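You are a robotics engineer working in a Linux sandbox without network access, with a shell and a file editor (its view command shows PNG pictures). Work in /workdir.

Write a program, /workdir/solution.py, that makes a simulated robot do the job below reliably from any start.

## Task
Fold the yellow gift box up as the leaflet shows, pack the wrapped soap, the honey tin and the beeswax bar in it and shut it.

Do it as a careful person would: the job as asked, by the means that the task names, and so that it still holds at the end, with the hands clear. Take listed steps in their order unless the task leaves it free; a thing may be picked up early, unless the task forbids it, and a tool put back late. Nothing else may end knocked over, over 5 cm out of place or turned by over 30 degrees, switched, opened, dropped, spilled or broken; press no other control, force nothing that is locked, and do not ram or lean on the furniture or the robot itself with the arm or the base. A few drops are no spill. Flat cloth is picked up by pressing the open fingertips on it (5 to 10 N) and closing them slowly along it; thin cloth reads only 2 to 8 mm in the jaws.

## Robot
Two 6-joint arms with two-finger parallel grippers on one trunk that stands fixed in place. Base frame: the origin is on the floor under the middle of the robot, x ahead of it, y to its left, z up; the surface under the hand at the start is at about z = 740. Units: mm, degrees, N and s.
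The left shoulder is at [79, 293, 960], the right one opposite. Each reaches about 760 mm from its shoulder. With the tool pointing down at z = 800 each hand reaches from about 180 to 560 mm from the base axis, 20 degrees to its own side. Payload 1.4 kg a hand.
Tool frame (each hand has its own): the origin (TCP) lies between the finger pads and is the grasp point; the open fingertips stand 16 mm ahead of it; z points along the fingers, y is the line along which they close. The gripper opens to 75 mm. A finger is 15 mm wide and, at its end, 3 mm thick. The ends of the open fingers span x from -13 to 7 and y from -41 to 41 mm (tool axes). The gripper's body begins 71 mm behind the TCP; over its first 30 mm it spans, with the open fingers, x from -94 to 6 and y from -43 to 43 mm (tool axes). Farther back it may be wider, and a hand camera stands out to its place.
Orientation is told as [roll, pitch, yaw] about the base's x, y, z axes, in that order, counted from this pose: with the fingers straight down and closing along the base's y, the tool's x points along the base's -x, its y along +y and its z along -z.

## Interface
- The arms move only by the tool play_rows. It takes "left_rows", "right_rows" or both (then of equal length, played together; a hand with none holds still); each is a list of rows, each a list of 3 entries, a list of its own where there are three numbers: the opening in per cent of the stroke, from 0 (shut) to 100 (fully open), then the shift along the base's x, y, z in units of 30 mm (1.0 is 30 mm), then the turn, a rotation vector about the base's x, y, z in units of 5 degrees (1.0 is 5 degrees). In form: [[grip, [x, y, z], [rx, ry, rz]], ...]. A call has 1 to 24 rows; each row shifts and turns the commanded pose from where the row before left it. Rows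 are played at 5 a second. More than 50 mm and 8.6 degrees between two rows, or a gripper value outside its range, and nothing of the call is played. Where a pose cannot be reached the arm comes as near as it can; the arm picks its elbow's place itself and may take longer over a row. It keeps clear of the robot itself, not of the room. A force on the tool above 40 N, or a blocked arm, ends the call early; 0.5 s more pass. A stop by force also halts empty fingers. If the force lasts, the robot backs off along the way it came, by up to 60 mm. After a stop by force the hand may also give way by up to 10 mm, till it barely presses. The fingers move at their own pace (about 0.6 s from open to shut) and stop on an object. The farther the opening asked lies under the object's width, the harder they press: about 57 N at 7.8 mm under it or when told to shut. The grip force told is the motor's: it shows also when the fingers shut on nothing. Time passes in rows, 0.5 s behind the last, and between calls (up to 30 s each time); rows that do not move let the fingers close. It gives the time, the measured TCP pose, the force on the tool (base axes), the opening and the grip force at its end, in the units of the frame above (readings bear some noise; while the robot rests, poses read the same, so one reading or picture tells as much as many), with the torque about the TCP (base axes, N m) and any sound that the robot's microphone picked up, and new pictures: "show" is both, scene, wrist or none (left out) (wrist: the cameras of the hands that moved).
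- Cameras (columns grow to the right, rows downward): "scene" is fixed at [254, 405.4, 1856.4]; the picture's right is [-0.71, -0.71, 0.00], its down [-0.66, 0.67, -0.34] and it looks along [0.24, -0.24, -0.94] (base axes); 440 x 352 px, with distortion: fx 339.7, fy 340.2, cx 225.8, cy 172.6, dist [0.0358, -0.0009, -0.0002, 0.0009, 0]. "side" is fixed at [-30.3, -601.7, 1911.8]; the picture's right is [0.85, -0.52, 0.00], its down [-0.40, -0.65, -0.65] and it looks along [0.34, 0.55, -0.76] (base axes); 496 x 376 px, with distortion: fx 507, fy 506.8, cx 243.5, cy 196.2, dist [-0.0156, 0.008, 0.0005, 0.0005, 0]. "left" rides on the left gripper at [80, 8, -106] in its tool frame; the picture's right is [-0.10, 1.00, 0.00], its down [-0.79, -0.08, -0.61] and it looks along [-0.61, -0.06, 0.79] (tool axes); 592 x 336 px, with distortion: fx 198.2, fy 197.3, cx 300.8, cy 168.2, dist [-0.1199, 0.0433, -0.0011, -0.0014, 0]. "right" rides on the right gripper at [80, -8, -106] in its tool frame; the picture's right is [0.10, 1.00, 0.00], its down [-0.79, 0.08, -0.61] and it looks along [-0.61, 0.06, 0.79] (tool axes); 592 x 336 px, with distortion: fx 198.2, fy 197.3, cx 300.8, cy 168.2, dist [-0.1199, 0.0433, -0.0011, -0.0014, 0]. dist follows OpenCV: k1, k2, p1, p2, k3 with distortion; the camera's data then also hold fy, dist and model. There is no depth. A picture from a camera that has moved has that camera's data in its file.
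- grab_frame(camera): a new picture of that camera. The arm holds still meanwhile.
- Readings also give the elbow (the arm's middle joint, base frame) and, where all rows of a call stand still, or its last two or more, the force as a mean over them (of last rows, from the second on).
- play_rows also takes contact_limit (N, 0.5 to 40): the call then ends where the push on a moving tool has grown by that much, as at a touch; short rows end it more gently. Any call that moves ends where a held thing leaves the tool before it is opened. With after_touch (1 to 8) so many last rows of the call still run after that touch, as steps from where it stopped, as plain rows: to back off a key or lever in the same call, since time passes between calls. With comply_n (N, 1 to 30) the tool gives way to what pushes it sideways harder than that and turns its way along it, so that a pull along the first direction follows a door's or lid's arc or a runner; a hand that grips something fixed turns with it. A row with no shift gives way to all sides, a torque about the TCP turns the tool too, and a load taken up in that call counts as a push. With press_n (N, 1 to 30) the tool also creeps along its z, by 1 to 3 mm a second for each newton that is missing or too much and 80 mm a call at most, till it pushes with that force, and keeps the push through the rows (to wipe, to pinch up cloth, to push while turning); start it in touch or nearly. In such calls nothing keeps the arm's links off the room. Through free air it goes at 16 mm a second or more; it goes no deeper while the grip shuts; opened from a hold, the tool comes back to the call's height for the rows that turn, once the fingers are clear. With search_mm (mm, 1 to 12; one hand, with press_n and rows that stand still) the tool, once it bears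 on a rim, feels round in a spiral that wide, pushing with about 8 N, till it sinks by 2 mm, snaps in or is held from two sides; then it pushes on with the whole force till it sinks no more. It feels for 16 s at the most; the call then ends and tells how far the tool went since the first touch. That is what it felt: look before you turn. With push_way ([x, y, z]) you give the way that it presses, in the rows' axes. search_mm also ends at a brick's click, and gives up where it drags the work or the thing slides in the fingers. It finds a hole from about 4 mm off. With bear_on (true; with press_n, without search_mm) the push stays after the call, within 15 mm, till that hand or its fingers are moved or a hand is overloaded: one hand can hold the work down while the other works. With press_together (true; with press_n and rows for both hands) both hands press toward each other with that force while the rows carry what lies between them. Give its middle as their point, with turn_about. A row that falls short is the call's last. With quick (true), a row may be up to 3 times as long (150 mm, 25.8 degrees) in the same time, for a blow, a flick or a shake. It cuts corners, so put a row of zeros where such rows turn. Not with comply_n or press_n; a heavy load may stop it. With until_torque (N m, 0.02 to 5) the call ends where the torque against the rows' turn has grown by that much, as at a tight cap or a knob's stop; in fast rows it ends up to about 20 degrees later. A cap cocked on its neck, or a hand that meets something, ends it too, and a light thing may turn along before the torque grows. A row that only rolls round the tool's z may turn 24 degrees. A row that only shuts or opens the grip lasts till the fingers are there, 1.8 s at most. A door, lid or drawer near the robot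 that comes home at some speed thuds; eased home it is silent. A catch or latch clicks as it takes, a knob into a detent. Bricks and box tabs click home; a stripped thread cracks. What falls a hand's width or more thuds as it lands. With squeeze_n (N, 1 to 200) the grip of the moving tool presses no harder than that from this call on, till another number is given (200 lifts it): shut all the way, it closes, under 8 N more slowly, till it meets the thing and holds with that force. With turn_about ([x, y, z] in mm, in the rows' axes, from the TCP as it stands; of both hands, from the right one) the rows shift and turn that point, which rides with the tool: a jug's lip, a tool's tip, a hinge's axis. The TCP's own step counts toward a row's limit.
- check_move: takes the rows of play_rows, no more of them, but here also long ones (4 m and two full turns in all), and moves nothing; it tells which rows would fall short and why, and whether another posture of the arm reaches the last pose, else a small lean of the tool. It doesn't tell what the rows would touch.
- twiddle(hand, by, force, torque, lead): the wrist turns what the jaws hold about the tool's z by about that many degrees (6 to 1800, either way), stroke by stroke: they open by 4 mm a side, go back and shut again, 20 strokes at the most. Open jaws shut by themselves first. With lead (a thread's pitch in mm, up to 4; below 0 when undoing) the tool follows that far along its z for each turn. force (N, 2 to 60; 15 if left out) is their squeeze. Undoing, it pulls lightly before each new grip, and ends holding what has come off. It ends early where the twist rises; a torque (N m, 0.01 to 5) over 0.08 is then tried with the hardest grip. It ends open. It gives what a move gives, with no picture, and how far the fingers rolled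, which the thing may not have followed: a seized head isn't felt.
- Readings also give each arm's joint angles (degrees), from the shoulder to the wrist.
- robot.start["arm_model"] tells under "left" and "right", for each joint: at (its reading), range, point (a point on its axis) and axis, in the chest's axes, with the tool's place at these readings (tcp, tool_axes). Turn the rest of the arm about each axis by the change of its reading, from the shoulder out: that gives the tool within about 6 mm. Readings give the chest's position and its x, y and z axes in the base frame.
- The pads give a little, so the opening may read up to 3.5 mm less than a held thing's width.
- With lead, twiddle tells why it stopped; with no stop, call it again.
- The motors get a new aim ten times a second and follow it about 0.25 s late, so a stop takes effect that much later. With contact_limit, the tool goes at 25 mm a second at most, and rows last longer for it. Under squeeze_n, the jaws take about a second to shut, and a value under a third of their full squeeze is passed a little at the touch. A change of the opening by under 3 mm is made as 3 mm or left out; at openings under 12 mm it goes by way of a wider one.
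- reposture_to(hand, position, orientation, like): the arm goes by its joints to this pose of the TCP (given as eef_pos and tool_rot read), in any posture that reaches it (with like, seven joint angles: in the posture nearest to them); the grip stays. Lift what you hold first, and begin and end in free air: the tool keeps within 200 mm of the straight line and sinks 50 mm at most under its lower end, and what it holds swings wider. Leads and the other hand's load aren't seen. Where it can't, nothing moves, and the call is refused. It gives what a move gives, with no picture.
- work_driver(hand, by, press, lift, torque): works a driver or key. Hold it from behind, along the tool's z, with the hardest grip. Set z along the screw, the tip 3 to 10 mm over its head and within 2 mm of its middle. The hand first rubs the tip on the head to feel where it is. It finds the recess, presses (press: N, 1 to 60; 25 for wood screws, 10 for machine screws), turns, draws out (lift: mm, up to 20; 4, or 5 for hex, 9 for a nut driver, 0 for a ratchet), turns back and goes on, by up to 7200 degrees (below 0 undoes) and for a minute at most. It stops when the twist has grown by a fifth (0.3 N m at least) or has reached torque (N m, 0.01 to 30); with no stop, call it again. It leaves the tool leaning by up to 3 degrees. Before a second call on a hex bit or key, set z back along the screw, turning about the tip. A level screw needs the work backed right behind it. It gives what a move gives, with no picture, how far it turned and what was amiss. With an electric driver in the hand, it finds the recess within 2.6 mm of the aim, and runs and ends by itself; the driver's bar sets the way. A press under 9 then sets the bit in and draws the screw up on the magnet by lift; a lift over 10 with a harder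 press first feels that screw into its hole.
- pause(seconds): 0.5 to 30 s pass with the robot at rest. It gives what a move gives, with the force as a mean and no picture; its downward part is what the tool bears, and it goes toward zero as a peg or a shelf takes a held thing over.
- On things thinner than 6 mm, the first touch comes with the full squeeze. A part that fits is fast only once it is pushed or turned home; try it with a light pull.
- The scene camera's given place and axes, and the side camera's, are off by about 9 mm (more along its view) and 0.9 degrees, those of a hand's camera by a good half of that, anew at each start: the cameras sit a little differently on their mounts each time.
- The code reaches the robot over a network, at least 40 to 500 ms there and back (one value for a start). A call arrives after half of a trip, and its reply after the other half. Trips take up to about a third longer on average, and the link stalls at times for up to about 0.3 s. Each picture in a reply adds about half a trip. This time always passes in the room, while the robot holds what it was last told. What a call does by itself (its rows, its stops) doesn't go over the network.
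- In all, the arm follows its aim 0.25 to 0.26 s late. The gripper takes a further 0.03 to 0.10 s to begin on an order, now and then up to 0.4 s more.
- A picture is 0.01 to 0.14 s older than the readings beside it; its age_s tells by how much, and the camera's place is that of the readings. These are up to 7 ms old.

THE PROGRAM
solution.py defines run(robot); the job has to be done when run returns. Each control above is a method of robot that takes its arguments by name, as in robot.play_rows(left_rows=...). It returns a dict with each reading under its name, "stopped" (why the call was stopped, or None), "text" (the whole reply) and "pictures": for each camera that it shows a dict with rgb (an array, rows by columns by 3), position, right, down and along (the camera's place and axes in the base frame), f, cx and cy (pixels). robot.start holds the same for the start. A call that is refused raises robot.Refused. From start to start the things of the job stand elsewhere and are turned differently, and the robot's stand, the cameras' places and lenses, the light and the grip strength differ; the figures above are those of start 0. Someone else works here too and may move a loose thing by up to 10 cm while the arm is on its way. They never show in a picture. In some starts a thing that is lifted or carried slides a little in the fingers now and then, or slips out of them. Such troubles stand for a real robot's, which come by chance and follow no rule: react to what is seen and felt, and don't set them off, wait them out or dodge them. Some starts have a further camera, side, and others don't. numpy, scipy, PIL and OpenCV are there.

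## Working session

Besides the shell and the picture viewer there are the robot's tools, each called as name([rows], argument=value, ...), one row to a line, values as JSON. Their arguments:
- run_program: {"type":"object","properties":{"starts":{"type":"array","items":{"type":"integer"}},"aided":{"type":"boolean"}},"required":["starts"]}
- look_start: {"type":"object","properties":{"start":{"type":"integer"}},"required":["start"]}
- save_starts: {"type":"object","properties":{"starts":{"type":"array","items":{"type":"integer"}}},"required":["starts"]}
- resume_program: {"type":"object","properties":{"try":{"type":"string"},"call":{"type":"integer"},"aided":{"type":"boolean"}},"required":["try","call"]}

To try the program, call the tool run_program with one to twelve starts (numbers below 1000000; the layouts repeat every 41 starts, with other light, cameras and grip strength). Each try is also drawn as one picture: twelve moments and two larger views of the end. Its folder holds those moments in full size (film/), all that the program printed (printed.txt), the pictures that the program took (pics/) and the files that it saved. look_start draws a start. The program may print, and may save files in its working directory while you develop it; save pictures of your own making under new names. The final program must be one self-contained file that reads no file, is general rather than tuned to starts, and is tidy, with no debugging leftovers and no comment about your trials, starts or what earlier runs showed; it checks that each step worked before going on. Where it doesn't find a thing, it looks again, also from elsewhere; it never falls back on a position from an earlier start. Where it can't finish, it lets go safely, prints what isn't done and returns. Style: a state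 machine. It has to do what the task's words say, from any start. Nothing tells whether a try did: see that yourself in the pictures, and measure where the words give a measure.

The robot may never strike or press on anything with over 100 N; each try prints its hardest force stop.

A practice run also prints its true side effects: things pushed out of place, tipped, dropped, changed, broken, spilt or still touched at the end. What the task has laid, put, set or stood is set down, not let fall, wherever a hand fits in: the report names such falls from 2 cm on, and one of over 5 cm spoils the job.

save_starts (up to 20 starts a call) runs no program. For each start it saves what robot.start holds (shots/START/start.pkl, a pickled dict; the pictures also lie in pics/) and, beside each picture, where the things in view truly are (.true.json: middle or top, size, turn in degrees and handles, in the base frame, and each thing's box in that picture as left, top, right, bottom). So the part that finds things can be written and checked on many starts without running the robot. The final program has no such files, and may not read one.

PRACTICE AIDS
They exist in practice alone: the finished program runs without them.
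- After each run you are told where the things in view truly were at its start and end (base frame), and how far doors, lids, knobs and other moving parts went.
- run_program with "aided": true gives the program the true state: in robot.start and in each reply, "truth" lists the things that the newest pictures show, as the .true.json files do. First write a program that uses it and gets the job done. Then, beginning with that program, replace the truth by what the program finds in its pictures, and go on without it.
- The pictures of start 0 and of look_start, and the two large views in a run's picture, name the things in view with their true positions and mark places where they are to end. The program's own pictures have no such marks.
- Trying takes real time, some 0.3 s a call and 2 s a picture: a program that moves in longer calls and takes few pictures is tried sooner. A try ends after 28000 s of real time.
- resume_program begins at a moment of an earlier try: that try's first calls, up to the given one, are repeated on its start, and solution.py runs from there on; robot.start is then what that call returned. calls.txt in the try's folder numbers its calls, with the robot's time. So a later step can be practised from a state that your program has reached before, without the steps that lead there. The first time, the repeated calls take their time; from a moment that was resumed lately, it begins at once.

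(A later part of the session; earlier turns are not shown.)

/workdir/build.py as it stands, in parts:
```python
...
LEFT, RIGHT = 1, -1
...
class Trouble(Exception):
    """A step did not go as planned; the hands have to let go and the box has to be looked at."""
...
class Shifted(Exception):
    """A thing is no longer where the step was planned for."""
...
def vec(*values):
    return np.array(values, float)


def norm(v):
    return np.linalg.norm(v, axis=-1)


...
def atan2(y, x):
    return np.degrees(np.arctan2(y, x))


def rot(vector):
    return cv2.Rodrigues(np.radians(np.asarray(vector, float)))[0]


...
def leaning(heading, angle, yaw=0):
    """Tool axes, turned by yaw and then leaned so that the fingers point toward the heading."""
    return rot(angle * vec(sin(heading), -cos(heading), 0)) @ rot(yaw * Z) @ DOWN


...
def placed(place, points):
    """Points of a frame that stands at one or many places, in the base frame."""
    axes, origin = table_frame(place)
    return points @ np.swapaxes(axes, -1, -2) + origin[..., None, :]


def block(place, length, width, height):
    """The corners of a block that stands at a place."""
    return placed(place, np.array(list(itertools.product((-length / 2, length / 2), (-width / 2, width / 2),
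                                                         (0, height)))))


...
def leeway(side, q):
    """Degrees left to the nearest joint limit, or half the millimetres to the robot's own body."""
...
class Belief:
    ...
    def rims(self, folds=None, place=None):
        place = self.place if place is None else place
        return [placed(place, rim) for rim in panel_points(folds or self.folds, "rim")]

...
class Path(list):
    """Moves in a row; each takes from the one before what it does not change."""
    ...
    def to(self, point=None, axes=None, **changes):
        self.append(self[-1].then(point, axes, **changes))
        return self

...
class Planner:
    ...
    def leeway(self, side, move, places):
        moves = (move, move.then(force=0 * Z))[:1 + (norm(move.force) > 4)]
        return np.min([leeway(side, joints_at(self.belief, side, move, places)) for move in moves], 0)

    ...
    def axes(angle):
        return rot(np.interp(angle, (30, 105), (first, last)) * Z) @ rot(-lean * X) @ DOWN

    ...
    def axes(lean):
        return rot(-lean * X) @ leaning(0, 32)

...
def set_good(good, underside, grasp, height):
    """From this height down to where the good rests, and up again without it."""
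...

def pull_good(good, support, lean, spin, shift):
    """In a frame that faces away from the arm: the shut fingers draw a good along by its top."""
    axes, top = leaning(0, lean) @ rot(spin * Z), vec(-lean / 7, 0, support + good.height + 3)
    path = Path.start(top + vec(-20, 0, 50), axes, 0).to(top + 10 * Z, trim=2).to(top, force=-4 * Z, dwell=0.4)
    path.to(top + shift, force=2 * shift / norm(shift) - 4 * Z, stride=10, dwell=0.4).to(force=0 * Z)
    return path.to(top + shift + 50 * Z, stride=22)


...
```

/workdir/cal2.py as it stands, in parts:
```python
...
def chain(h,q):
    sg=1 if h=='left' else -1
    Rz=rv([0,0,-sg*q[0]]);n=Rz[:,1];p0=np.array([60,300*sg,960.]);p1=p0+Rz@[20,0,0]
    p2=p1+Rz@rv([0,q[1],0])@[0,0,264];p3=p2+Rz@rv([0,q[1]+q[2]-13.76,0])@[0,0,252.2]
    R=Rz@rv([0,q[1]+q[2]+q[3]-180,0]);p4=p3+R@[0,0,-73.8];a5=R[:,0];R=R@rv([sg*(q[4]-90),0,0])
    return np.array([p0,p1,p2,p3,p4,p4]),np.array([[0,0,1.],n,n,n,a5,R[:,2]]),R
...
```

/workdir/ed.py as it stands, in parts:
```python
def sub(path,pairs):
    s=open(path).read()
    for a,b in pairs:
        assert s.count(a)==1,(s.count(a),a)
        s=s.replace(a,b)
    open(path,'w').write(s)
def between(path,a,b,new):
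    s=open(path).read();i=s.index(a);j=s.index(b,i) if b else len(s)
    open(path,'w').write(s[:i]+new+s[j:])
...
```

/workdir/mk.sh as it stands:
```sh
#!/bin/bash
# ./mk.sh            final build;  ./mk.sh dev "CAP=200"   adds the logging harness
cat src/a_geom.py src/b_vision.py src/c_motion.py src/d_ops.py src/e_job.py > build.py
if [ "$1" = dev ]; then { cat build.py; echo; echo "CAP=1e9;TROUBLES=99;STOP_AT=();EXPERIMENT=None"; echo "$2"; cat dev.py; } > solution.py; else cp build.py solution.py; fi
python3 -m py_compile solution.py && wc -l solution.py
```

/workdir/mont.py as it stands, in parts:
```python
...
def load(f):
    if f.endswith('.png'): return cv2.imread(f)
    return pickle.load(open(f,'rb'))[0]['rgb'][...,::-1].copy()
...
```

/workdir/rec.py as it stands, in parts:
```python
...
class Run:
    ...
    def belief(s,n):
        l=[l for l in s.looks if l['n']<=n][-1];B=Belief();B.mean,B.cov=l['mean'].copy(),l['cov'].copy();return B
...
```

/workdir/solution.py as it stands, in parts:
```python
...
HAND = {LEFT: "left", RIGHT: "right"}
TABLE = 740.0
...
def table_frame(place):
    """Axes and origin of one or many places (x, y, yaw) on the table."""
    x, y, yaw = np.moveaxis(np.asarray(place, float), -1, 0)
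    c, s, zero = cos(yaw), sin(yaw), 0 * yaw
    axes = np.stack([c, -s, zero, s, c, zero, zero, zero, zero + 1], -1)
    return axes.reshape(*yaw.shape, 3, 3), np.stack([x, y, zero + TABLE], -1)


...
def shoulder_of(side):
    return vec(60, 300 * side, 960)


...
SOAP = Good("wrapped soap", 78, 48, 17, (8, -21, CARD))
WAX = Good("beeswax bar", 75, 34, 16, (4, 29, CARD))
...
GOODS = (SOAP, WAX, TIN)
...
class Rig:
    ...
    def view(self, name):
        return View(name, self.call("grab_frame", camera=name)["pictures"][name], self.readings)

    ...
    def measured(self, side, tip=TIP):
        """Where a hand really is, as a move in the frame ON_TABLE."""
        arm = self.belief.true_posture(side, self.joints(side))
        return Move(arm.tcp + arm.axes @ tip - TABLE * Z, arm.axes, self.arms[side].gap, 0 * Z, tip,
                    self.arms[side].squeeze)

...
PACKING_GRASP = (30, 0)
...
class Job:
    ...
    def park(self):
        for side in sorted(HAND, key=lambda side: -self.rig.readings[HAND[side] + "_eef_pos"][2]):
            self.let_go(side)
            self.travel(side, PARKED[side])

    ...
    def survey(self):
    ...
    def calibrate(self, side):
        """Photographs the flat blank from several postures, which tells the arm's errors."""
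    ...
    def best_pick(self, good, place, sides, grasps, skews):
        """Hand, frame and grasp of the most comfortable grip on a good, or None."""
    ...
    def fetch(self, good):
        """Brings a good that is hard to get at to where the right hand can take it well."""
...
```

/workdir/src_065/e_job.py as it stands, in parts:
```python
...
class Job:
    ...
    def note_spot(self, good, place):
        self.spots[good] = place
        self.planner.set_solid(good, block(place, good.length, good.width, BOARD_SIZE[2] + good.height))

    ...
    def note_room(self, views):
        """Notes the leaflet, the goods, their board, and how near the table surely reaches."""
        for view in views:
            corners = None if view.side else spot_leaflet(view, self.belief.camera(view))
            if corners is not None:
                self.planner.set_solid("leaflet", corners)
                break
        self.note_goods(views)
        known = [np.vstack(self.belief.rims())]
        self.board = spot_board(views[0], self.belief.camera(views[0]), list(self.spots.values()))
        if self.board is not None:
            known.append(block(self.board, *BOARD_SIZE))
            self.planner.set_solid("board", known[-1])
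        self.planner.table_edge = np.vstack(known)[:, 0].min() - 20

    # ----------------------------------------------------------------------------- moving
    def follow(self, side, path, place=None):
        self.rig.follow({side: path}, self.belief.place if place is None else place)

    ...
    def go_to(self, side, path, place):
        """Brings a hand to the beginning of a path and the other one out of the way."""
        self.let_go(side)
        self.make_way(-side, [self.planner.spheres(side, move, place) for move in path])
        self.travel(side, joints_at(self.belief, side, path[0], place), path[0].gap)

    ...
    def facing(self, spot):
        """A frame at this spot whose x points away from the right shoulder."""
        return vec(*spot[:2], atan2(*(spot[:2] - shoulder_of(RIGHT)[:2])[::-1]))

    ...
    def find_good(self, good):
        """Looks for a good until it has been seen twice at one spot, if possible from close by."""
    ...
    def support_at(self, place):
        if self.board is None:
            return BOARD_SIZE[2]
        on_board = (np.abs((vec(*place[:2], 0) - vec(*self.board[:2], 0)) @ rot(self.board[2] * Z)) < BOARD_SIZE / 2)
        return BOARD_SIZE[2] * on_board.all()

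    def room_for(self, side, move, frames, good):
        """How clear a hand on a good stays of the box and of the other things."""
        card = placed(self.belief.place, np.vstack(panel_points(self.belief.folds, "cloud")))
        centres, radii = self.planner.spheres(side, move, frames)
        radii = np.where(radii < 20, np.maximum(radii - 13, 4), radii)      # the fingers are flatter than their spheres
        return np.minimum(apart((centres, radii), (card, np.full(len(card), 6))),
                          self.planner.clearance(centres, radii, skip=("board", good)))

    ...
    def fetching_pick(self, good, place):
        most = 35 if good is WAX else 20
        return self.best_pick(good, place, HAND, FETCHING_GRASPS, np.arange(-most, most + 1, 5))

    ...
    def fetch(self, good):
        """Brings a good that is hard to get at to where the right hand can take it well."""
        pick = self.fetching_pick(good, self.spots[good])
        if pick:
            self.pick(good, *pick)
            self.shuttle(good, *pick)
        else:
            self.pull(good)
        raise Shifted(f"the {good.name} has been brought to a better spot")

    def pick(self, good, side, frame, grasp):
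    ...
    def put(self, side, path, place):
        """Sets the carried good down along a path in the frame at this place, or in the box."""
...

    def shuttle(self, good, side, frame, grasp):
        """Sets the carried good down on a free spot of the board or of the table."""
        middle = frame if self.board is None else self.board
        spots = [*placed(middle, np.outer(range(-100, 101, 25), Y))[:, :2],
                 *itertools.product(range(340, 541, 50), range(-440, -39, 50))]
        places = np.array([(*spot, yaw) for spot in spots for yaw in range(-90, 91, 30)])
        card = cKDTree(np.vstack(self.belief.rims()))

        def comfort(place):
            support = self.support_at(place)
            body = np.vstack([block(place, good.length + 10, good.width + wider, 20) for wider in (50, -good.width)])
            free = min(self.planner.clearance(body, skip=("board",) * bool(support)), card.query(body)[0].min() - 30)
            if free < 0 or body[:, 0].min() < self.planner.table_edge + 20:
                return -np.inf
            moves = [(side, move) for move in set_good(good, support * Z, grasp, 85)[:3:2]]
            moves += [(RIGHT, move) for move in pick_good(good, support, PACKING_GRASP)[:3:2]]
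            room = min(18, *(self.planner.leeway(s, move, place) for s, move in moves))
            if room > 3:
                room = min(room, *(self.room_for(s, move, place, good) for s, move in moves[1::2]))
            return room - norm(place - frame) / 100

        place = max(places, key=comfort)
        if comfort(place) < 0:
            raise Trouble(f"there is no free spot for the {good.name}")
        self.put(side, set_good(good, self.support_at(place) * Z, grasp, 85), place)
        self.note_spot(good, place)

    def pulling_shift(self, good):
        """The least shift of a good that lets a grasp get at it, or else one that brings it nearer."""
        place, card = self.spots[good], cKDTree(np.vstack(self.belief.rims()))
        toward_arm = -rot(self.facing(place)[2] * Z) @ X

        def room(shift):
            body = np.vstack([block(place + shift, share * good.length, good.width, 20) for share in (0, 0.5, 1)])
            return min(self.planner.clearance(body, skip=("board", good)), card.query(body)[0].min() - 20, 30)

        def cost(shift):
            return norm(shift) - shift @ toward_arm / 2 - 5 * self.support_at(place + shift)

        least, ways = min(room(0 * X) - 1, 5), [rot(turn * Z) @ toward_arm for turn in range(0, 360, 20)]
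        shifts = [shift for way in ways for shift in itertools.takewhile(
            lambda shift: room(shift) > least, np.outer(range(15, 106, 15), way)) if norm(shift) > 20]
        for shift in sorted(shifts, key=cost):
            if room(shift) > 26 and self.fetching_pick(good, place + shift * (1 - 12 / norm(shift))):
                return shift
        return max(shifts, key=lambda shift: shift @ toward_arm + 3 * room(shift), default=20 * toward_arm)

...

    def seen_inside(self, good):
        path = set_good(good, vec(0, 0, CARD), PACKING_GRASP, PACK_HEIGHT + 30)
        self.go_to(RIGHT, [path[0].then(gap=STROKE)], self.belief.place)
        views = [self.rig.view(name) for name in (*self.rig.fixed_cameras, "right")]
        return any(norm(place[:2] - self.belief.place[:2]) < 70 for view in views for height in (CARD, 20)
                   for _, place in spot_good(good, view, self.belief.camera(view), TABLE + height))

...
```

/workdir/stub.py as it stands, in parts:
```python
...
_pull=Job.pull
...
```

View /workdir/v/m.png

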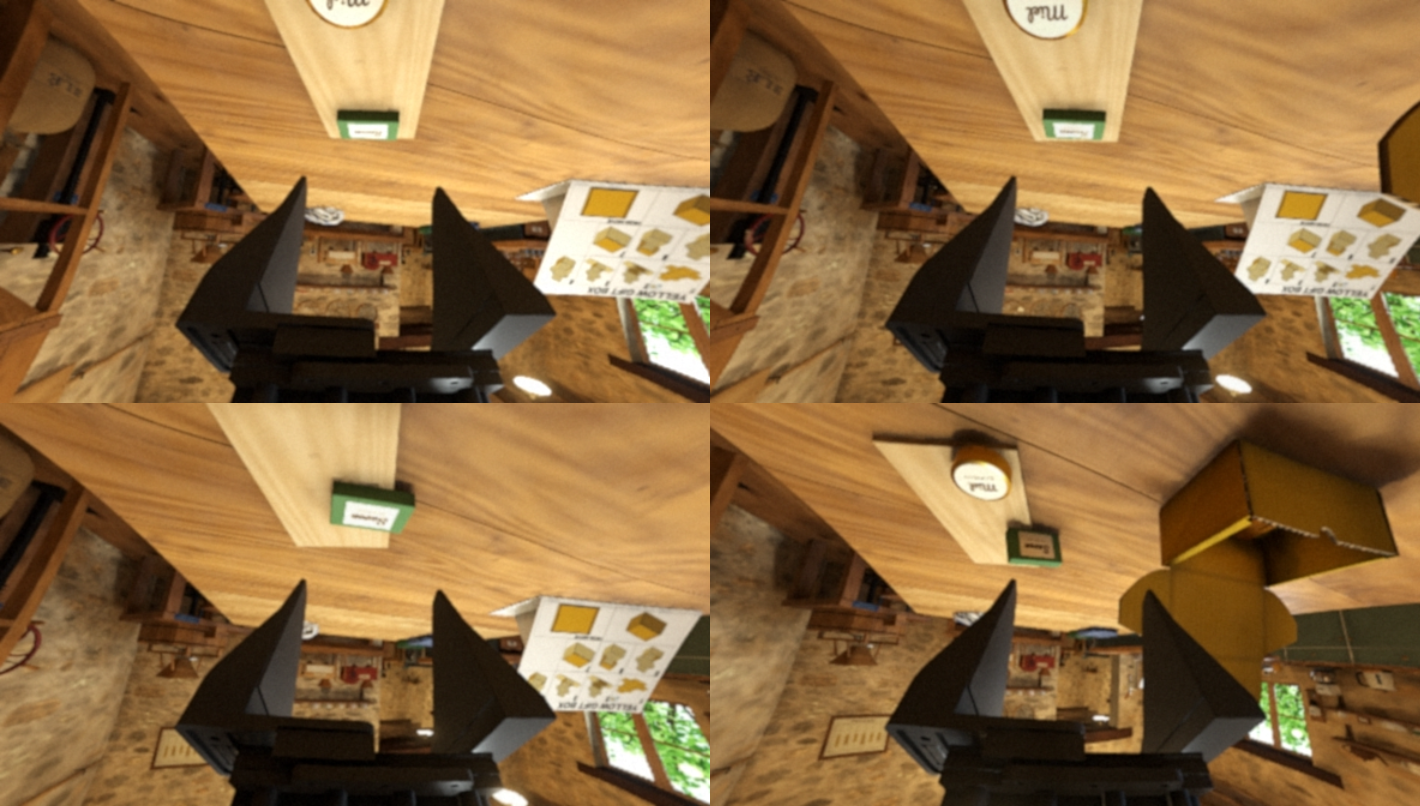

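```bash
cd /workdir; sed -n 262,326p src/c_motion.py; python3 - <<'E'
import json,glob
for i in (21,39,0):
    t=json.load(open(glob.glob(f'/workdir/shots/{i}/**/*scene*.true.json',recursive=True)[0]))
    t=t if isinstance(t,list) else t.get('things',t)
    print(i,[(x['name'],x.get('centre') or x.get('top'),x.get('size'),x.get('yaw')) for x in t if 'gift box ' not in x['name']])
E
grep -n "^class Good" -A22 src/b_vision.py; grep -n "^def block" -A8 src/*.py; grep -n "^def placed" -A6 src/*.py; cat stub.py | head -70
```

```text
        name, q = HAND[side], self.joints(side)
        self.call("reposture_to", hand=name, position=list(self.readings[name + "_eef_pos"]),
                  orientation=list(self.readings[name + "_tool_rot"]))
        self.arms[side].restart(q)
        self.arms[side].goal = self.measured(side)


def rows_between(old, new):
    shift = max(norm(new.point - old.point), norm(new.point - new.axes @ new.tip - old.point + old.axes @ old.tip))
    turn = norm(rotvec(new.axes @ old.axes.T))
    return max(1, math.ceil(max(shift, 3.5 * turn) / new.stride - 0.05), math.ceil(norm(new.force - old.force) / 4))


# ----------------------------------------------------------------------------------- planning

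@dataclass
class Task:
    """A path for one hand, and the move at which the other hand stays meanwhile."""
    side: int
    path: list
    partner: Move = None


def grid(step, *spans):
    """Places within these spans of x, y and yaw, so many millimetres and half as many degrees apart."""
    ranges = [np.arange(low, high + 1, step / share) for (low, high), share in zip(spans, (1, 1, 2))]
    return np.array(list(itertools.product(*ranges)))


PLACES, FINE_PLACES = (grid(step, (260, 560), (-40, 400), (-60, 60)) for step in (20, 10))
SHIFTS, NUDGES = (grid(10, (-40, 120), (-100, 100), (-turn, turn)) for turn in (0, 30))
FOOTING = np.array([(x, y, 0) for x in (-55, 55) for y in (-150, 150)], float)
FLAT_FOOTING = np.vstack([FOOTING, [(-135, -50, 0), (-135, 50, 0)]])


def apart(first, second):
    """The least distance between two sets of spheres."""
    (a, ra), (b, rb) = first, second
    squares = dot(a, a)[..., None] + dot(b, b)[..., None, :] - 2 * a @ np.swapaxes(b, -1, -2)
    return (np.sqrt(np.maximum(squares, 0)) - ra[:, None] - rb).min((-2, -1))


class Planner:
    """Finds places for the box at which the arms can work, and free ways for the arms."""

    def __init__(self, belief):
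        self.belief, self.solids, self.table_edge = belief, {}, 0.0
        self.random = np.random.default_rng(0)

    def set_solid(self, name, corners):
        self.solids[name] = np.unique(ConvexHull(corners).equations.round(4), axis=0)

    def clearance(self, points, radii=0.0, skip=()):
        """The least distance of spheres from the things that stand on the table."""
        least = np.full(points.shape[:-2], 200.0)
        for name, planes in self.solids.items():
            if name not in skip:
                least = np.minimum(least, ((points @ planes[:, :3].T + planes[:, 3]).max(-1) - radii).min(-1))
        return least

    def spheres(self, side, move, places):
        axes, origin = table_frame(places)
        tool = axes @ move.axes
        return Posture(side, inverse(side, axes @ move.point + origin - tool @ move.tip, tool)).spheres(move.gap)

21 [('yellow gift box', [475.0, 221.0, 741.0], [176.0, 103.0, 3.0], -94.0), ('wrapped soap', [771.0, -144.0, 756.0], [78.0, 48.0, 17.0], -71.0), ('honey tin', [605.0, -210.0, 757.0], [56.0, 56.0, 18.0], -68.0), ('beeswax bar', [689.0, -177.0, 756.0], [75.0, 34.0, 16.0], -64.0)]
39 [('yellow gift box', [471.0, 218.0, 741.0], [176.0, 103.0, 3.0], -102.0), ('wrapped soap', [655.0, -211.0, 756.0], [78.0, 48.0, 17.0], 155.0), ('honey tin', [723.0, -47.0, 757.0], [56.0, 56.0, 18.0], 158.0), ('beeswax bar', [689.0, -130.0, 756.0], [75.0, 34.0, 16.0], 162.0)]
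0 [('yellow gift box', [371.0, 201.0, 741.0], [176.0, 103.0, 3.0], -100.0), ('wrapped soap', [510.0, -228.0, 756.0], [78.0, 48.0, 17.0], -108.0), ('honey tin', [338.0, -181.0, 757.0], [56.0, 56.0, 18.0], -105.0), ('beeswax bar', [425.0, -204.0, 756.0], [75.0, 34.0, 16.0], -101.0), ('goods board', [425.0, -204.0, 744.0], [130.0, 280.0, 8.0], -105.0)]
356:class Good:
357-    """A thing to pack: its size, and where in the box's frame its underside goes."""
358-    name: str
359-    length: float
360-    width: float
361-    height: float
362-    berth: tuple
363-
364-    @property
365-    def round(self):
366-        return self.length == self.width
367-
368-    def shift(self, place, other):
369-        """How far the good's corners have come from one place to the other."""
370-        x, y, turn = place - other
371-        return norm(vec(x, y, 0 if self.round else 0.6 * ((turn + 90) % 180 - 90)))
372-
373-
374-SOAP = Good("wrapped soap", 78, 48, 17, (8, -21, CARD))
375-WAX = Good("beeswax bar", 75, 34, 16, (4, 29, CARD))
376-TIN = Good("honey tin", 56, 56, 18, (4, -16, CARD + SOAP.height))
377-GOODS = (SOAP, WAX, TIN)
378-BOARD_SIZE = vec(130, 280, 8)
src/a_geom.py:113:def block(place, length, width, height):
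src/a_geom.py-114-    """The corners of a block that stands at a place."""
src/a_geom.py-115-    return placed(place, np.array(list(itertools.product((-length / 2, length / 2), (-width / 2, width / 2),
src/a_geom.py-116-                                                         (0, height)))))
src/a_geom.py-117-
src/a_geom.py-118-
src/a_geom.py-119-# ----------------------------------------------------------------------------------- the arms
src/a_geom.py-120-# The joints are azimuth, shoulder, elbow, wrist pitch, wrist roll and spin. All functions here
src/a_geom.py-121-# take any number of postures at once.
src/a_geom.py:107:def placed(place, points):
src/a_geom.py-108-    """Points of a frame that stands at one or many places, in the base frame."""
src/a_geom.py-109-    axes, origin = table_frame(place)
src/a_geom.py-110-    return points @ np.swapaxes(axes, -1, -2) + origin[..., None, :]
src/a_geom.py-111-
src/a_geom.py-112-
src/a_geom.py-113-def block(place, length, width, height):
"""offline stand-in for the robot: python3 stub.py START [START...] [-v]"""
import sys,pickle,json,glob,time,traceback,os
os.environ.setdefault('OMP_NUM_THREADS','1');os.environ.setdefault('OPENBLAS_NUM_THREADS','1')
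for f in('a_geom','b_vision','c_motion','d_ops','e_job'): exec(compile(open('src/%s.py'%f).read(),'src/%s.py'%f,'exec'))
cv2.setNumThreads(1)
np.set_printoptions(precision=1,suppress=True,linewidth=200)
V='-v' in sys.argv
def truth(i):
    T={}
    for f in glob.glob('shots/%d/pics/*.true.json'%i):
        for t in json.load(open(f))['things']: T[t['name']]=t
    return T
def to_rpy(R):
    M=R@DOWN.T
    return [atan2(M[2,1],M[2,2]),np.degrees(np.arcsin(-np.clip(M[2,0],-1,1))),atan2(M[1,0],M[0,0])]
class Stub:
    class Refused(Exception): pass
    def __init__(s,i):
        Stub.me=s;s.start=pickle.load(open('shots/%d/start.pkl'%i,'rb'));s.t=0;s.cpu=0;s.calls=0;s.pics=0;s.rows=0;s.last=time.process_time()
        s.pose={n:[vec(*s.start[n+'_eef_pos']),from_rpy(s.start[n+'_tool_rot']),75.] for n in('left','right')}
        s.mount={n:View(n,s.start['pictures'][n],s.start) for n in s.pose};s.worst=99
    def tick(s,dt):
        c=time.process_time()-s.last;s.cpu+=c;s.t+=dt+.3+c;s.calls+=1
    def reply(s,**k):
        r=dict(stopped=None,text='heard: click',t=s.t,pictures={})
        for n,(p,R,g) in s.pose.items(): r.update({n+'_eef_pos':list(p),n+'_tool_rot':to_rpy(R),n+'_finger_gap':g})
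        r.update(k);s.last=time.process_time();return r
    def play_rows(s,left_rows=None,right_rows=None,**k):
        n=len(left_rows or right_rows);assert 1<=n<=24;s.tick(n/5+.5);s.rows+=n
        json.dumps([left_rows,right_rows,k])
        for name,rows in(('left',left_rows),('right',right_rows)):
            for g,d,w in rows or []:
                assert 0<=g<=100 and norm(vec(*d))*30<=50 and norm(vec(*w))*5<=8.6,(g,d,w)
                P=s.pose[name];P[0]=P[0]+30*vec(*d);P[1]=rot(5*vec(*w))@P[1];P[2]=g*.75
                sd=1 if name=='left' else -1;q=inverse(sd,P[0],P[1]);lw=leeway(sd,q);s.worst=min(s.worst,lw)
                if norm(Posture(sd,q).tcp-P[0])>1: print('   !! unreachable',name,P[0])
        return s.reply()
    def pause(s,seconds): assert .5<=seconds<=30;s.tick(seconds);return s.reply()
    def reposture_to(s,**k): json.dumps(k);s.tick(1);return s.reply()
    def grab_frame(s,camera):
        s.tick(.15);s.pics+=1;J=s.job;p=dict(s.start['pictures'][camera])
        if camera in s.pose:
            P=s.pose[camera];m=s.mount[camera];A=P[1]@m.axes
            p.update(position=list(P[0]+P[1]@m.position),right=list(A[:,0]),down=list(A[:,1]),along=list(A[:,2]))
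        elif not J.tries[State.CREASE_FRONT,None]: return s.reply(pictures={camera:p})
        v=View(camera,p,s.reply());m=cv2.GaussianBlur(np.maximum(*[v.silhouette(J.belief.camera(v),[r+k*1.0*np.cross(r[1]-r[0],r[len(r)//2]-r[0])/norm(np.cross(r[1]-r[0],r[len(r)//2]-r[0])+1e-9) for r in J.belief.rims()]) for k in(1,-1)]),(0,0),.7)[...,None]
        p['rgb']=np.uint8(m*vec(215,190,70)+(1-m)*vec(170,125,85))
        return s.reply(pictures={camera:p})
def _gap(self,side):
    g=self.arms[side].goal
    if g is not None and g.expect: return np.mean(g.expect)
    J=Stub.me.job
    return 40 if J.load else self.readings[HAND[side]+'_finger_gap']
Rig.gap=_gap
Rig.verify=lambda s,a:None
def spot_good(good,view,camera,support):
    p=GP.get(good)
    if p is None: return []
    u=view.project(camera,vec(*p[:2],755))
    return [(1,p.copy())] if (u>10).all() and (u<np.flip(view.card.shape)-10).all() else []
_put=Job.put
def put(self,side,path,place):
    _put(self,side,path,place)
    GP[self.good]=None if place is None else place.copy()
    if place is not None: CARRY.append('shuttle')
Job.put=put
_pick=Job.pick
def pick(self,good,*a):
    self.good=good
    if V: print('        pick',good.name,a)
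```

```bash
cd /workdir; sed -n 70,140p stub.py; cat all.sh; cat d1.py | head -30; cat ed.py; grep -h "room" runs/065_start62/log.txt runs/059_start39/log.txt | cut -c1-200
```

```text
    if V: print('        pick',good.name,a)
    _pick(self,good,*a)
Job.pick=pick
_pull=Job.pull
def pull(self,good):
    _pull(self,good);GP[good]=self.spots[good].copy();CARRY.append('pull')
    if V: print('        pull',good.name,GP[good])
Job.pull=pull
_loc=Belief.locate
Belief.locate=lambda self,*a: None if getattr(self,'frozen',0) else _loc(self,*a)
_ns=Job.next_state
def ns(self):
    r=_ns(self);R=Stub.me
    LOG.append('%5.0f cpu%4.0f %-13s %-12s at %s %s'%(R.t,R.cpu,r[0].name,getattr(r[1],'name',r[1]),self.belief.place.round(),{HAND[k][0]:v for k,v in self.holds.items() if v}))
    if V: print(LOG[-1])
    return r
Job.next_state=ns
_carry=Job.carry
def carry(self,side,legs):
    CARRY.append(HAND[side][0]+self.holds[side][0:2]);
    if V: print('        carry',HAND[side],self.holds[side],np.array(legs).round().tolist())
    p0=self.belief.place.copy()
    _carry(self,side,legs)
    if self.holds[side]=='flat':
        self.belief.mean[self.belief.slots['place']]=p0+(legs[-1]-p0)*(.7,.7,.25)
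        if abs(legs[-1][2]-p0[2])>1: CARRY[-1]+='R'
Job.carry=carry
_rec=Job.recover
def rec(self):
    if V: traceback.print_exc(limit=-4)
    _rec(self)
Job.recover=rec
def _sfit(self,views):
    ok=_F(self,views)
    if getattr(self,'frozen',0): self.mean=keep[0]
    return ok
_F=Belief.fit;keep=[0]
def fit(self,views):
    keep[0]=self.mean.copy();return _sfit(self,views)
Belief.fit=fit
_sw=Belief.sweep
def sweep(self,views,name,*a):
    m=self[name];_sw(self,views,name,*a);self.reset(name,m,4)
Belief.sweep=sweep
_sv=Job.survey
def sv(self):
    _sv(self);t=self.T['yellow gift box'];B=self.belief;B.frozen=1
    B.reset('place',vec(*t['centre'][:2],(t['yaw']+180)%180-90),1)
    for n in FOLDS: B.reset(n,0,.4)
    v=View('scene',self.rig.robot.start['pictures']['scene'],self.rig.robot.start);_F(B,[v]);self.note_room([v,View('side',self.rig.robot.start['pictures']['side'],self.rig.robot.start)])
Job.survey=sv
def one(i):
    global GP,LOG,CARRY
    T=truth(i);GP={g:vec(*T[g.name]['centre'][:2],T[g.name]['yaw']) for g in GOODS if g.name in T};LOG=[];CARRY=[]
    R=Stub(i);J=R.job=Job(R);J.T=T;print('== start',i)
    try: J.run()
    except Exception: traceback.print_exc();print(LOG[-1])
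    print('   t %.0f cpu %.0f calls %d rows %d pics %d worst leeway %.1f'%(R.t,R.cpu,R.calls,R.rows,R.pics,R.worst),' '.join(CARRY),flush=True)
    return J
if __name__=='__main__':
    for i in [int(a) for a in sys.argv[1:] if a[0]!='-']: J=one(i)
#!/bin/bash
[ "$1" = show ] || (timeout 570 python3 stub.py $(seq 0 19) > /tmp/s1.txt 2>&1 & timeout 570 python3 stub.py $(seq 20 39) > /tmp/s2.txt 2>&1; wait)
cat /tmp/s1.txt /tmp/s2.txt | python3 -c "
import sys,re
ok=[]
for b in sys.stdin.read().split('== start ')[1:]:
    L=b.splitlines();m=re.search(r't (\d+) cpu (\d+).*leeway (\S+)(.*)',L[-1]);u=list(dict.fromkeys(l[:90] for l in L[1:-1] if 'is folded' not in l))
    if u or not m: print(L[0],u,L[-1][-40:])
    else: ok.append('%s:%s/%d'%(L[0],m[1],len(m[4].split()))+'f'*m[4].count('fl')+'R'*m[4].count('R'))
print(' '.join(ok))"
from stub import *
import stub
class Stop(Exception): pass
def upto(i,state,subject=None):
    T=truth(i);stub.GP={g:vec(*T[g.name]['centre'][:2],T[g.name]['yaw']) for g in GOODS if g.name in T};stub.LOG=[];stub.CARRY=[]
    R=Stub(i);J=R.job=Job(R);J.T=T;o=J.next_state
    def n():
        r=o()
        if r[0] is state and subject in(None,r[1]): raise Stop
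        return r
    J.next_state=n
    try: J.run()
    except Stop: pass
    return J
if __name__=='__main__':
  for i in (2,7,10,11,17,19,21,25,30,32,33):
    J=upto(i,State.CREASE_FRONT);P=J.planner;pl=J.belief.place
    print(i,pl,'edge %.0f'%P.table_edge,'board',J.board,[truth(i).get('goods board',{}).get(k) for k in('centre','yaw')],'boxclear %.0f'%P.box_clearance(J.belief.folds,pl[None])[0])
    for way in itertools.product((LEFT,RIGHT),(1,-1)):
        ts=J.front_tasks(*way);print('   ',way,[('%.0f'%min(P.leeway(t.side,m,pl) for m in t.path),'%.0f'%min(P.clearance(*P.spheres(t.side,m,pl)) for m in t.path)) for t in ts],'apart %.0f'%min(apart(P.spheres(ts[2].side,m,pl),P.spheres(-ts[2].side,ts[2].partner,pl)) for m in ts[2].path))
    print('    flat',[(sd,o,'%.0f'%P.comfort_here([Task(sd,sided(grip_flat,sd,{},*o))],footing=FOOTING*.3)) for sd in HAND for o in GRIPS['flat'][1]])
def sub(path,pairs):
    s=open(path).read()
    for a,b in pairs:
        assert s.count(a)==1,(s.count(a),a)
        s=s.replace(a,b)
    open(path,'w').write(s)
def between(path,a,b,new):
    s=open(path).read();i=s.index(a);j=s.index(b,i) if b else len(s)
    open(path,'w').write(s[:i]+new+s[j:])
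A,B,C,D,E=['src/%s.py'%n for n in('a_geom','b_vision','c_motion','d_ops','e_job')]
  4   5.3   room dplace [ 2.5 -2.2  0.9]  True edge 328 board [ 696.9 -175.4  111. ] None [('soap', array([  3.1,  12.1, 179.3])), (' bar', array([  4.8,  -1.6, 179.7])), (' tin', array([  2.8,  10.2,
 44  57.7   room dplace [ 5.3 -0.9  0.3]  True edge 330 board [ 692.6 -174.   111. ] None [('soap', array([  5.4,  -1.1, 179.2])), (' bar', array([  3.3,  -1.6, 179.1])), (' tin', array([  4. ,  -2.3,
  4   5.2   room dplace [-5.1 10.   0.5]  True edge 305 board [ 685.3 -116.7  159. ] None [('soap', array([-1.7, 11.6,  1.8])), (' bar', array([-5.2, 12.8,  0.4])), (' tin', array([ -4.2,  13.4, -62.7
 44  57.0   room dplace [ 2.7 -4.  -0. ]  True edge 312 board [ 690.1 -133.7  159. ] None [('soap', array([ 2.3, -5.2,  1. ])), (' bar', array([-0.4, -4.2,  0.8])), (' tin', array([  1.5,  -3.6, -83.6
```

```bash
cd /workdir; python3 - <<'E'
from ed import *
between(D,'def pull_good(',None,'''def slide_good(behind, shift, yaw, first_lean, last_lean):
    """In a frame that faces away from the arm: the shut fingers come down behind a good and shove it."""
    way, hooking = shift / norm(shift), first_lean > 50     # flat fingers have to bear on the good's edge
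    start, end = (behind + along + (7 + max(lean - 50, 0) / 3) * Z
                  for along, lean in ((0 * X, first_lean), (shift, last_lean)))
    path = Path.start(start + vec(-10, 0, 60), leaning(0, first_lean, yaw), 0).to(start + 22 * Z, trim=2)
    path.to(start, force=-3 * hooking * Z, stride=10, dwell=0.4)
    path.to(end, leaning(0, last_lean, yaw), force=0 * Z, dwell=0.4)
    return path.to(end - 3 * way).to(end - 3 * way + 60 * Z, stride=22)
''')
sub(E,[('''        pick = self.fetching_pick(good, self.spots[good])
        if pick:
            self.pick(good, *pick)
            self.shuttle(good, *pick)
        else:
            self.pull(good)
        raise Shifted(f"the {good.name} has been brought to a better spot")
''','''        if not (self.shuttle(good) or self.slide(good) or self.clear_way(good)):
            raise Trouble(f"there is no way to get at the {good.name}")
        raise Shifted("a good has been brought to a better spot")
'''),
('''    def shuttle(self, good, side, frame, grasp):
        """Sets the carried good down on a free spot of the board or of the table."""
        middle''','''    def shuttle(self, good, lanes=()):
        """Carries a good to a free spot of the board or of the table, if any grasp gets at it."""
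        pick = self.fetching_pick(good, self.spots[good])
        if not pick:
            return False
        side, frame, grasp = pick
        self.pick(good, side, frame, grasp)
        middle'''),
('''        card = cKDTree(np.vstack(self.belief.rims()))

        def comfort(place):''','''        taken = cKDTree(np.vstack([*self.belief.rims(), *lanes]))

        def comfort(place):'''),
('''card.query(body)[0].min() - 30)
            if free < 0 or body[:, 0].min() < self.planner.table_edge + 20:
''','''taken.query(body)[0].min() - 30)
            astray = max(self.planner.off_known_table(body), 0)
            if free < 0 or astray > 100 or body[:, 0].min() < self.planner.table_edge + 20:
'''),
('return room - norm(place - frame) / 100','return room - norm(place - frame) / 100 - astray / 15'),
('''        self.put(side, set_good(good, self.support_at(place) * Z, grasp, 85), place)
        self.note_spot(good, place)
''','''        self.put(side, set_good(good, self.support_at(place) * Z, grasp, 85), place)
        self.note_spot(good, place)
        return True
'''),
('''        self.planner.table_edge = np.vstack(known)[:, 0].min() - 20
''','''        self.planner.set_table(np.vstack(known))
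'''),
])
between(E,'    def pulling_shift(','    def seen_inside(','''    def free_shifts(self, good):
        """The straight shifts of a good that keep it clear of other things and of the board's edge."""
        place, card = self.spots[good], cKDTree(np.vstack(self.belief.rims()))
        support = self.support_at(place)

        def room(shift):
            body = np.vstack([block(place + shift, share * good.length, good.width, 20) for share in (0, 0.5, 1)])
            return min(self.planner.clearance(body, skip=("board",) * bool(support) + (good,)),
                       card.query(body)[0].min() - 20)

        least = min(room(0 * X) - 1, 10)
        for turn in range(0, 360, 30 if good.round else 90):
            way = rot((place[2] + turn) * Z) @ X
            for length in range(30, 61 if good.round else 91, 15):
                if room(length * way) < least or self.support_at(place + (length + 25) * way) != support:
                    break
                yield length * way

    def sliding_path(self, good, shift):
        """The steepest path on which the right hand gets behind a good to shift it, or None."""
        place, frame = self.spots[good], self.facing(self.spots[good])
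        lengthwise = abs(shift @ rot(place[2] * Z) @ X) > norm(shift) / 2
        depth, shift = (good.length if lengthwise else good.width) / 2, shift @ rot(frame[2] * Z)
        square = atan2(shift[1], shift[0]) % 180 - 90
        for margin, first_lean, yaw in itertools.product((10, 3, -12), (15, 30, 45, 55, 60, 65), (square, 90, -90)):
            behind = self.support_at(place) * Z - (depth + margin) * shift / norm(shift)
            for last_lean in sorted({min(first_lean, lean) for lean in (45, 55, 65)}):
                path = slide_good(behind, shift, yaw, first_lean, last_lean)
                if ((first_lean <= 45 or abs(yaw) > 70)
                        and all(self.planner.leeway(RIGHT, move, frame) > 1 for move in path)
                        and all(self.room_for(RIGHT, move, frame, good) > 1 for move in path)):
                    return path
        return None

    def slide(self, good):
        """Shoves a good to where a grasp gets at it, or else nearer to the arm, if there is a way."""
        place, frame = self.spots[good], self.facing(self.spots[good])
        toward_arm = -rot(frame[2] * Z) @ X
        shifts = sorted(self.free_shifts(good), key=lambda shift: norm(shift) - shift @ toward_arm / 2)
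        enough = (shift for shift in shifts if self.fetching_pick(good, place + shift * (1 - 12 / norm(shift))))
        nearer = sorted((shift for shift in shifts if shift @ toward_arm > 20), key=lambda shift: -shift @ toward_arm)
        for shift in itertools.chain(enough, nearer):
            path = self.sliding_path(good, shift)
            if path:
                self.go_to(RIGHT, path, frame)
                self.engaged.add(RIGHT)
                self.follow(RIGHT, path, frame)
                self.engaged.discard(RIGHT)
                self.note_spot(good, place + shift)
                return True
        return False

    def clear_way(self, good):
        """Sets the good that lies next to this one aside, off the lane from this one to the arm."""
        place = self.spots[good]
        lane = placed(self.facing(place), np.array([(x, y, 0) for x in range(-160, 41, 20) for y in (-50, 0, 50)]))
        others = sorted(set(self.spots) - {good}, key=lambda other: norm((self.spots[other] - place)[:2]))
        return any(self.find_good(other) and self.shuttle(other, [lane]) for other in others)

''')
sub(C,[('''        self.belief, self.solids, self.table_edge = belief, {}, 0.0
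''','''        self.belief, self.solids, self.table_edge, self.table_sides = belief, {}, 0.0, None
'''),
('''    def clearance(self, points, radii=0.0, skip=()):''','''    def set_table(self, points):
        """Notes how far the table surely reaches, from the points of things that lie on it."""
        self.table_edge, self.table_sides = points[:, 0].min() - 20, ConvexHull(points[:, :2]).equations

    def off_known_table(self, points):
        return (points[:, :2] @ self.table_sides[:, :2].T + self.table_sides[:, 2]).max()

    def clearance(self, points, radii=0.0, skip=()):''')])
sub('stub.py',[('''_pull=Job.pull
def pull(self,good):
    _pull(self,good);GP[good]=self.spots[good].copy();CARRY.append('pull')
    if V: print('        pull',good.name,GP[good])
Job.pull=pull''','''_pull=Job.slide
def pull(self,good):
    r=_pull(self,good);GP[good]=self.spots[good].copy();CARRY.append('pull'*r or 'nopull')
    if V: print('        pull',good.name,GP[good],r)
    return r
Job.slide=pull
_sp=Job.sliding_path
def sp(self,good,shift):
    r=_sp(self,good,shift)
    if V: print('        path',shift,r and (r[2].point,r[2].axes[:,2],r[2].axes[:,1],r[3].axes[:,2]))
    return r
Job.sliding_path=sp'''),
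("    if place is not None: CARRY.append('shuttle')","    if place is not None: CARRY.append('shuttle');V and print('        to',place)")])
E
grep -n "note_room" src/e_job.py; (python3 stub.py 21 -v > /tmp/a.txt 2>&1 & python3 stub.py 39 -v > /tmp/b.txt 2>&1; wait); grep -A40 -m1 PACK /tmp/a.txt | cut -c1-170;  grep -A40 -m1 PACK /tmp/b.txt | cut -c1-170
```

```text
206:    def note_room(self, views):
417:        self.note_room(fixed)
440:            self.note_room(self.views + [view for view in self.first_views if view.side == RIGHT])
  424 cpu  13 PACK          beeswax bar  at [480. 180.  10.] {'l': 'latch'}
        carry left wall [[470.0, 150.0, 20.0], [460.0, 120.0, 30.0]]
        pick beeswax bar (-1, array([ 689., -177.,  -34.]), (52, 0))
        to [540. -90.   0.]
  463 cpu  15 PACK          beeswax bar  at [460. 120.  30.] {}
        pick beeswax bar (-1, array([540., -90.,   0.]), (30, 0))
  490 cpu  15 PACK          wrapped soap at [460. 120.  30.] {}
        path [-85.1 -29.3   0. ] (array([33.8,  3.9, 20. ]), array([ 0.9,  0. , -0.4]), array([0.4, 0.1, 0.9]), array([ 0.7,  0. , -0.7]))
        pull wrapped soap [ 685.9 -173.3  -71. ] True
  508 cpu  17 PACK          wrapped soap at [460. 120.  30.] {}
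        pull wrapped soap [ 685.9 -173.3  -71. ] False
        pick honey tin (-1, array([ 605., -210.,  -38.]), (30, 0))
        to [490. -90.  30.]
  536 cpu  20 PACK          wrapped soap at [460. 120.  30.] {}
        path [-70.9 -24.4   0. ] (array([33.7,  4.5, 15. ]), array([ 0.7,  0. , -0.7]), array([0.7, 0.1, 0.7]), array([ 0.7,  0. , -0.7]))
        pull wrapped soap [ 615.  -197.7  -71. ] True
  552 cpu  22 PACK          wrapped soap at [460. 120.  30.] {}
        pick wrapped soap (-1, array([ 615. , -197.7,  -51. ]), (40, 0))
        to [ 618.3 -198.9    0. ]
  576 cpu  23 PACK          wrapped soap at [460. 120.  30.] {}
        pick wrapped soap (-1, array([ 618.3, -198.9,    0. ]), (30, 0))
  599 cpu  23 PACK          honey tin    at [460. 120.  30.] {}
        pick honey tin (-1, array([490., -90.,  30.]), (30, 0))
  621 cpu  23 CREASE_TUCK   None         at [460. 120.  30.] {}
        carry left wall [[490.0, 130.0, 10.0], [520.0, 140.0, -10.0]]
  665 cpu  23 FOLD_WING     -1           at [520. 140. -10.] {'l': 'wall'}
  693 cpu  24 FOLD_WING     1            at [520. 140. -10.] {'l': 'wall'}
        carry right wall [[520.0, 120.0, 20.0], [520.0, 100.0, 50.0]]
  736 cpu  25 SHUT_LID      None         at [520. 100.  50.] {'r': 'wall'}
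  780 cpu  26 FINISH        None         at [520. 100.  50.] {}
  789 cpu  26 DONE          None         at [520. 100.  50.] {}
The box is folded, packed and shut.
   t 789 cpu 26 calls 504 rows 1807 pics 135 worst leeway 2.2 lfr lfr lfr rfr lwa shuttle pull nopull shuttle pull shuttle lwa rwa
  428 cpu  15 PACK          beeswax bar  at [440. 180.  10.] {'l': 'latch'}
        carry left wall [[450.0, 150.0, 20.0], [460.0, 120.0, 30.0]]
        pick beeswax bar (-1, array([ 689., -130.,  342.]), (52, 0))
        to [540. -90.  90.]
  472 cpu  18 PACK          beeswax bar  at [460. 120.  30.] {}
        pick beeswax bar (-1, array([540., -90.,  90.]), (30, 0))
  500 cpu  18 PACK          wrapped soap at [460. 120.  30.] {}
        pick wrapped soap (-1, array([ 655., -211.,  345.]), (30, 0))
  526 cpu  19 PACK          honey tin    at [460. 120.  30.] {}
        path [-29.7  -4.2   0. ] (array([37. , -8.5, 18.3]), array([ 0.9,  0. , -0.5]), array([-0.5,  0.2, -0.8]), array([ 0.8,  0. , -0.6]))
        pull honey tin [693.3 -51.2 158. ] True
  541 cpu  20 PACK          honey tin    at [460. 120.  30.] {}
        pick honey tin (-1, array([693.3, -51.2, 368. ]), (52, 0))
        to [540. -90.  90.]
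  566 cpu  21 PACK          honey tin    at [460. 120.  30.] {}
        pick honey tin (-1, array([540., -90.,  90.]), (30, 0))
  591 cpu  21 CREASE_TUCK   None         at [460. 120.  30.] {}
        carry left wall [[490.0, 130.0, 10.0], [520.0, 140.0, -10.0]]
  636 cpu  21 FOLD_WING     -1           at [520. 140. -10.] {'l': 'wall'}
  664 cpu  22 FOLD_WING     1            at [520. 140. -10.] {'l': 'wall'}
        carry right wall [[520.0, 120.0, 20.0], [520.0, 100.0, 50.0]]
  707 cpu  23 SHUT_LID      None         at [520. 100.  50.] {'r': 'wall'}
  751 cpu  24 FINISH        None         at [520. 100.  50.] {}
  759 cpu  25 DONE          None         at [520. 100.  50.] {}
The box is folded, packed and shut.
   t 759 cpu 25 calls 478 rows 1766 pics 131 worst leeway 3.8 lfr lfr lfr rfr lwa shuttle pull shuttle lwa rwa
```

```bash
cd /workdir; cat > x2.py <<'E'
def truly(job, good):
    job.rig.view("scene"); t = SPY.T[good.name]; return vec(*t["centre"], t["yaw"], t.get("tilt", 0))
def experiment(job):
    job.survey()
    for side in HAND: job.calibrate(side)
    job.park()
    inner = job.follow
    def follow(side, path, place=None):
        if path[0].gap == 0 and len(path) == 6 and not job.load:
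            for k, m in enumerate(path):
                inner(side, [m], place)
                if k in (2, 3):
                    ax, o = table_frame(place); job.rig.view("right")
                    print("   goal", m.point, "tip", (job.rig.measured(side).point + TABLE * Z - o) @ ax, "z", m.axes[:, 2], [truly(job, g) for g in GOODS if norm(vec(*SPY.T[g.name]["centre"][:2]) - place[:2]) < 130])
        else: inner(side, path, place)
    job.follow = follow
    far = max(GOODS, key=lambda g: norm(job.spots[g][:2] - shoulder_of(RIGHT)[:2]) if g in job.spots else 0)
    if job.spots[far][0] > 700 and not job.fetching_pick(far, job.spots[far]):
        if far is SOAP:
            job.find_good(WAX); job.shuttle(WAX, [placed(job.facing(job.spots[far]), np.array([(x, y, 0) for x in range(-260, 41, 20) for y in (-100, 0, 100)]))])
        for _ in range(6):
            print(job.find_good(far), job.spots.get(far), truly(job, far))
            if job.best_pick(far, job.spots[far], [RIGHT], [PACKING_GRASP], (-10, 0, 10)): break
            try: job.fetch(far)
            except Shifted: pass
        return
    for k, good in enumerate(GOODS * 2):
        if SPY.t > 165: break
        job.find_good(good); before = truly(job, good)
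        shifts = [s for s in job.free_shifts(good) if norm(s) < 50]; np.random.default_rng(k).shuffle(shifts)
        for s in shifts:
            path = job.sliding_path(good, s)
            if path:
                frame = job.facing(job.spots[good]); job.go_to(RIGHT, path, frame); job.follow(RIGHT, path, frame)
                print(good.name, "wanted", s, "got", truly(job, good) - before); job.note_spot(good, job.spots[good] + s); break
EXPERIMENT = experiment
E
./mk.sh dev "CAP=215;TROUBLES=4"; cat x2.py >> solution.py; python3 -m py_compile solution.py; sed -i 's/timeout 570/timeout 1500/g' all.sh; nohup ./all.sh > /tmp/all.txt 2>&1 &
```

```text
2646 solution.py
```

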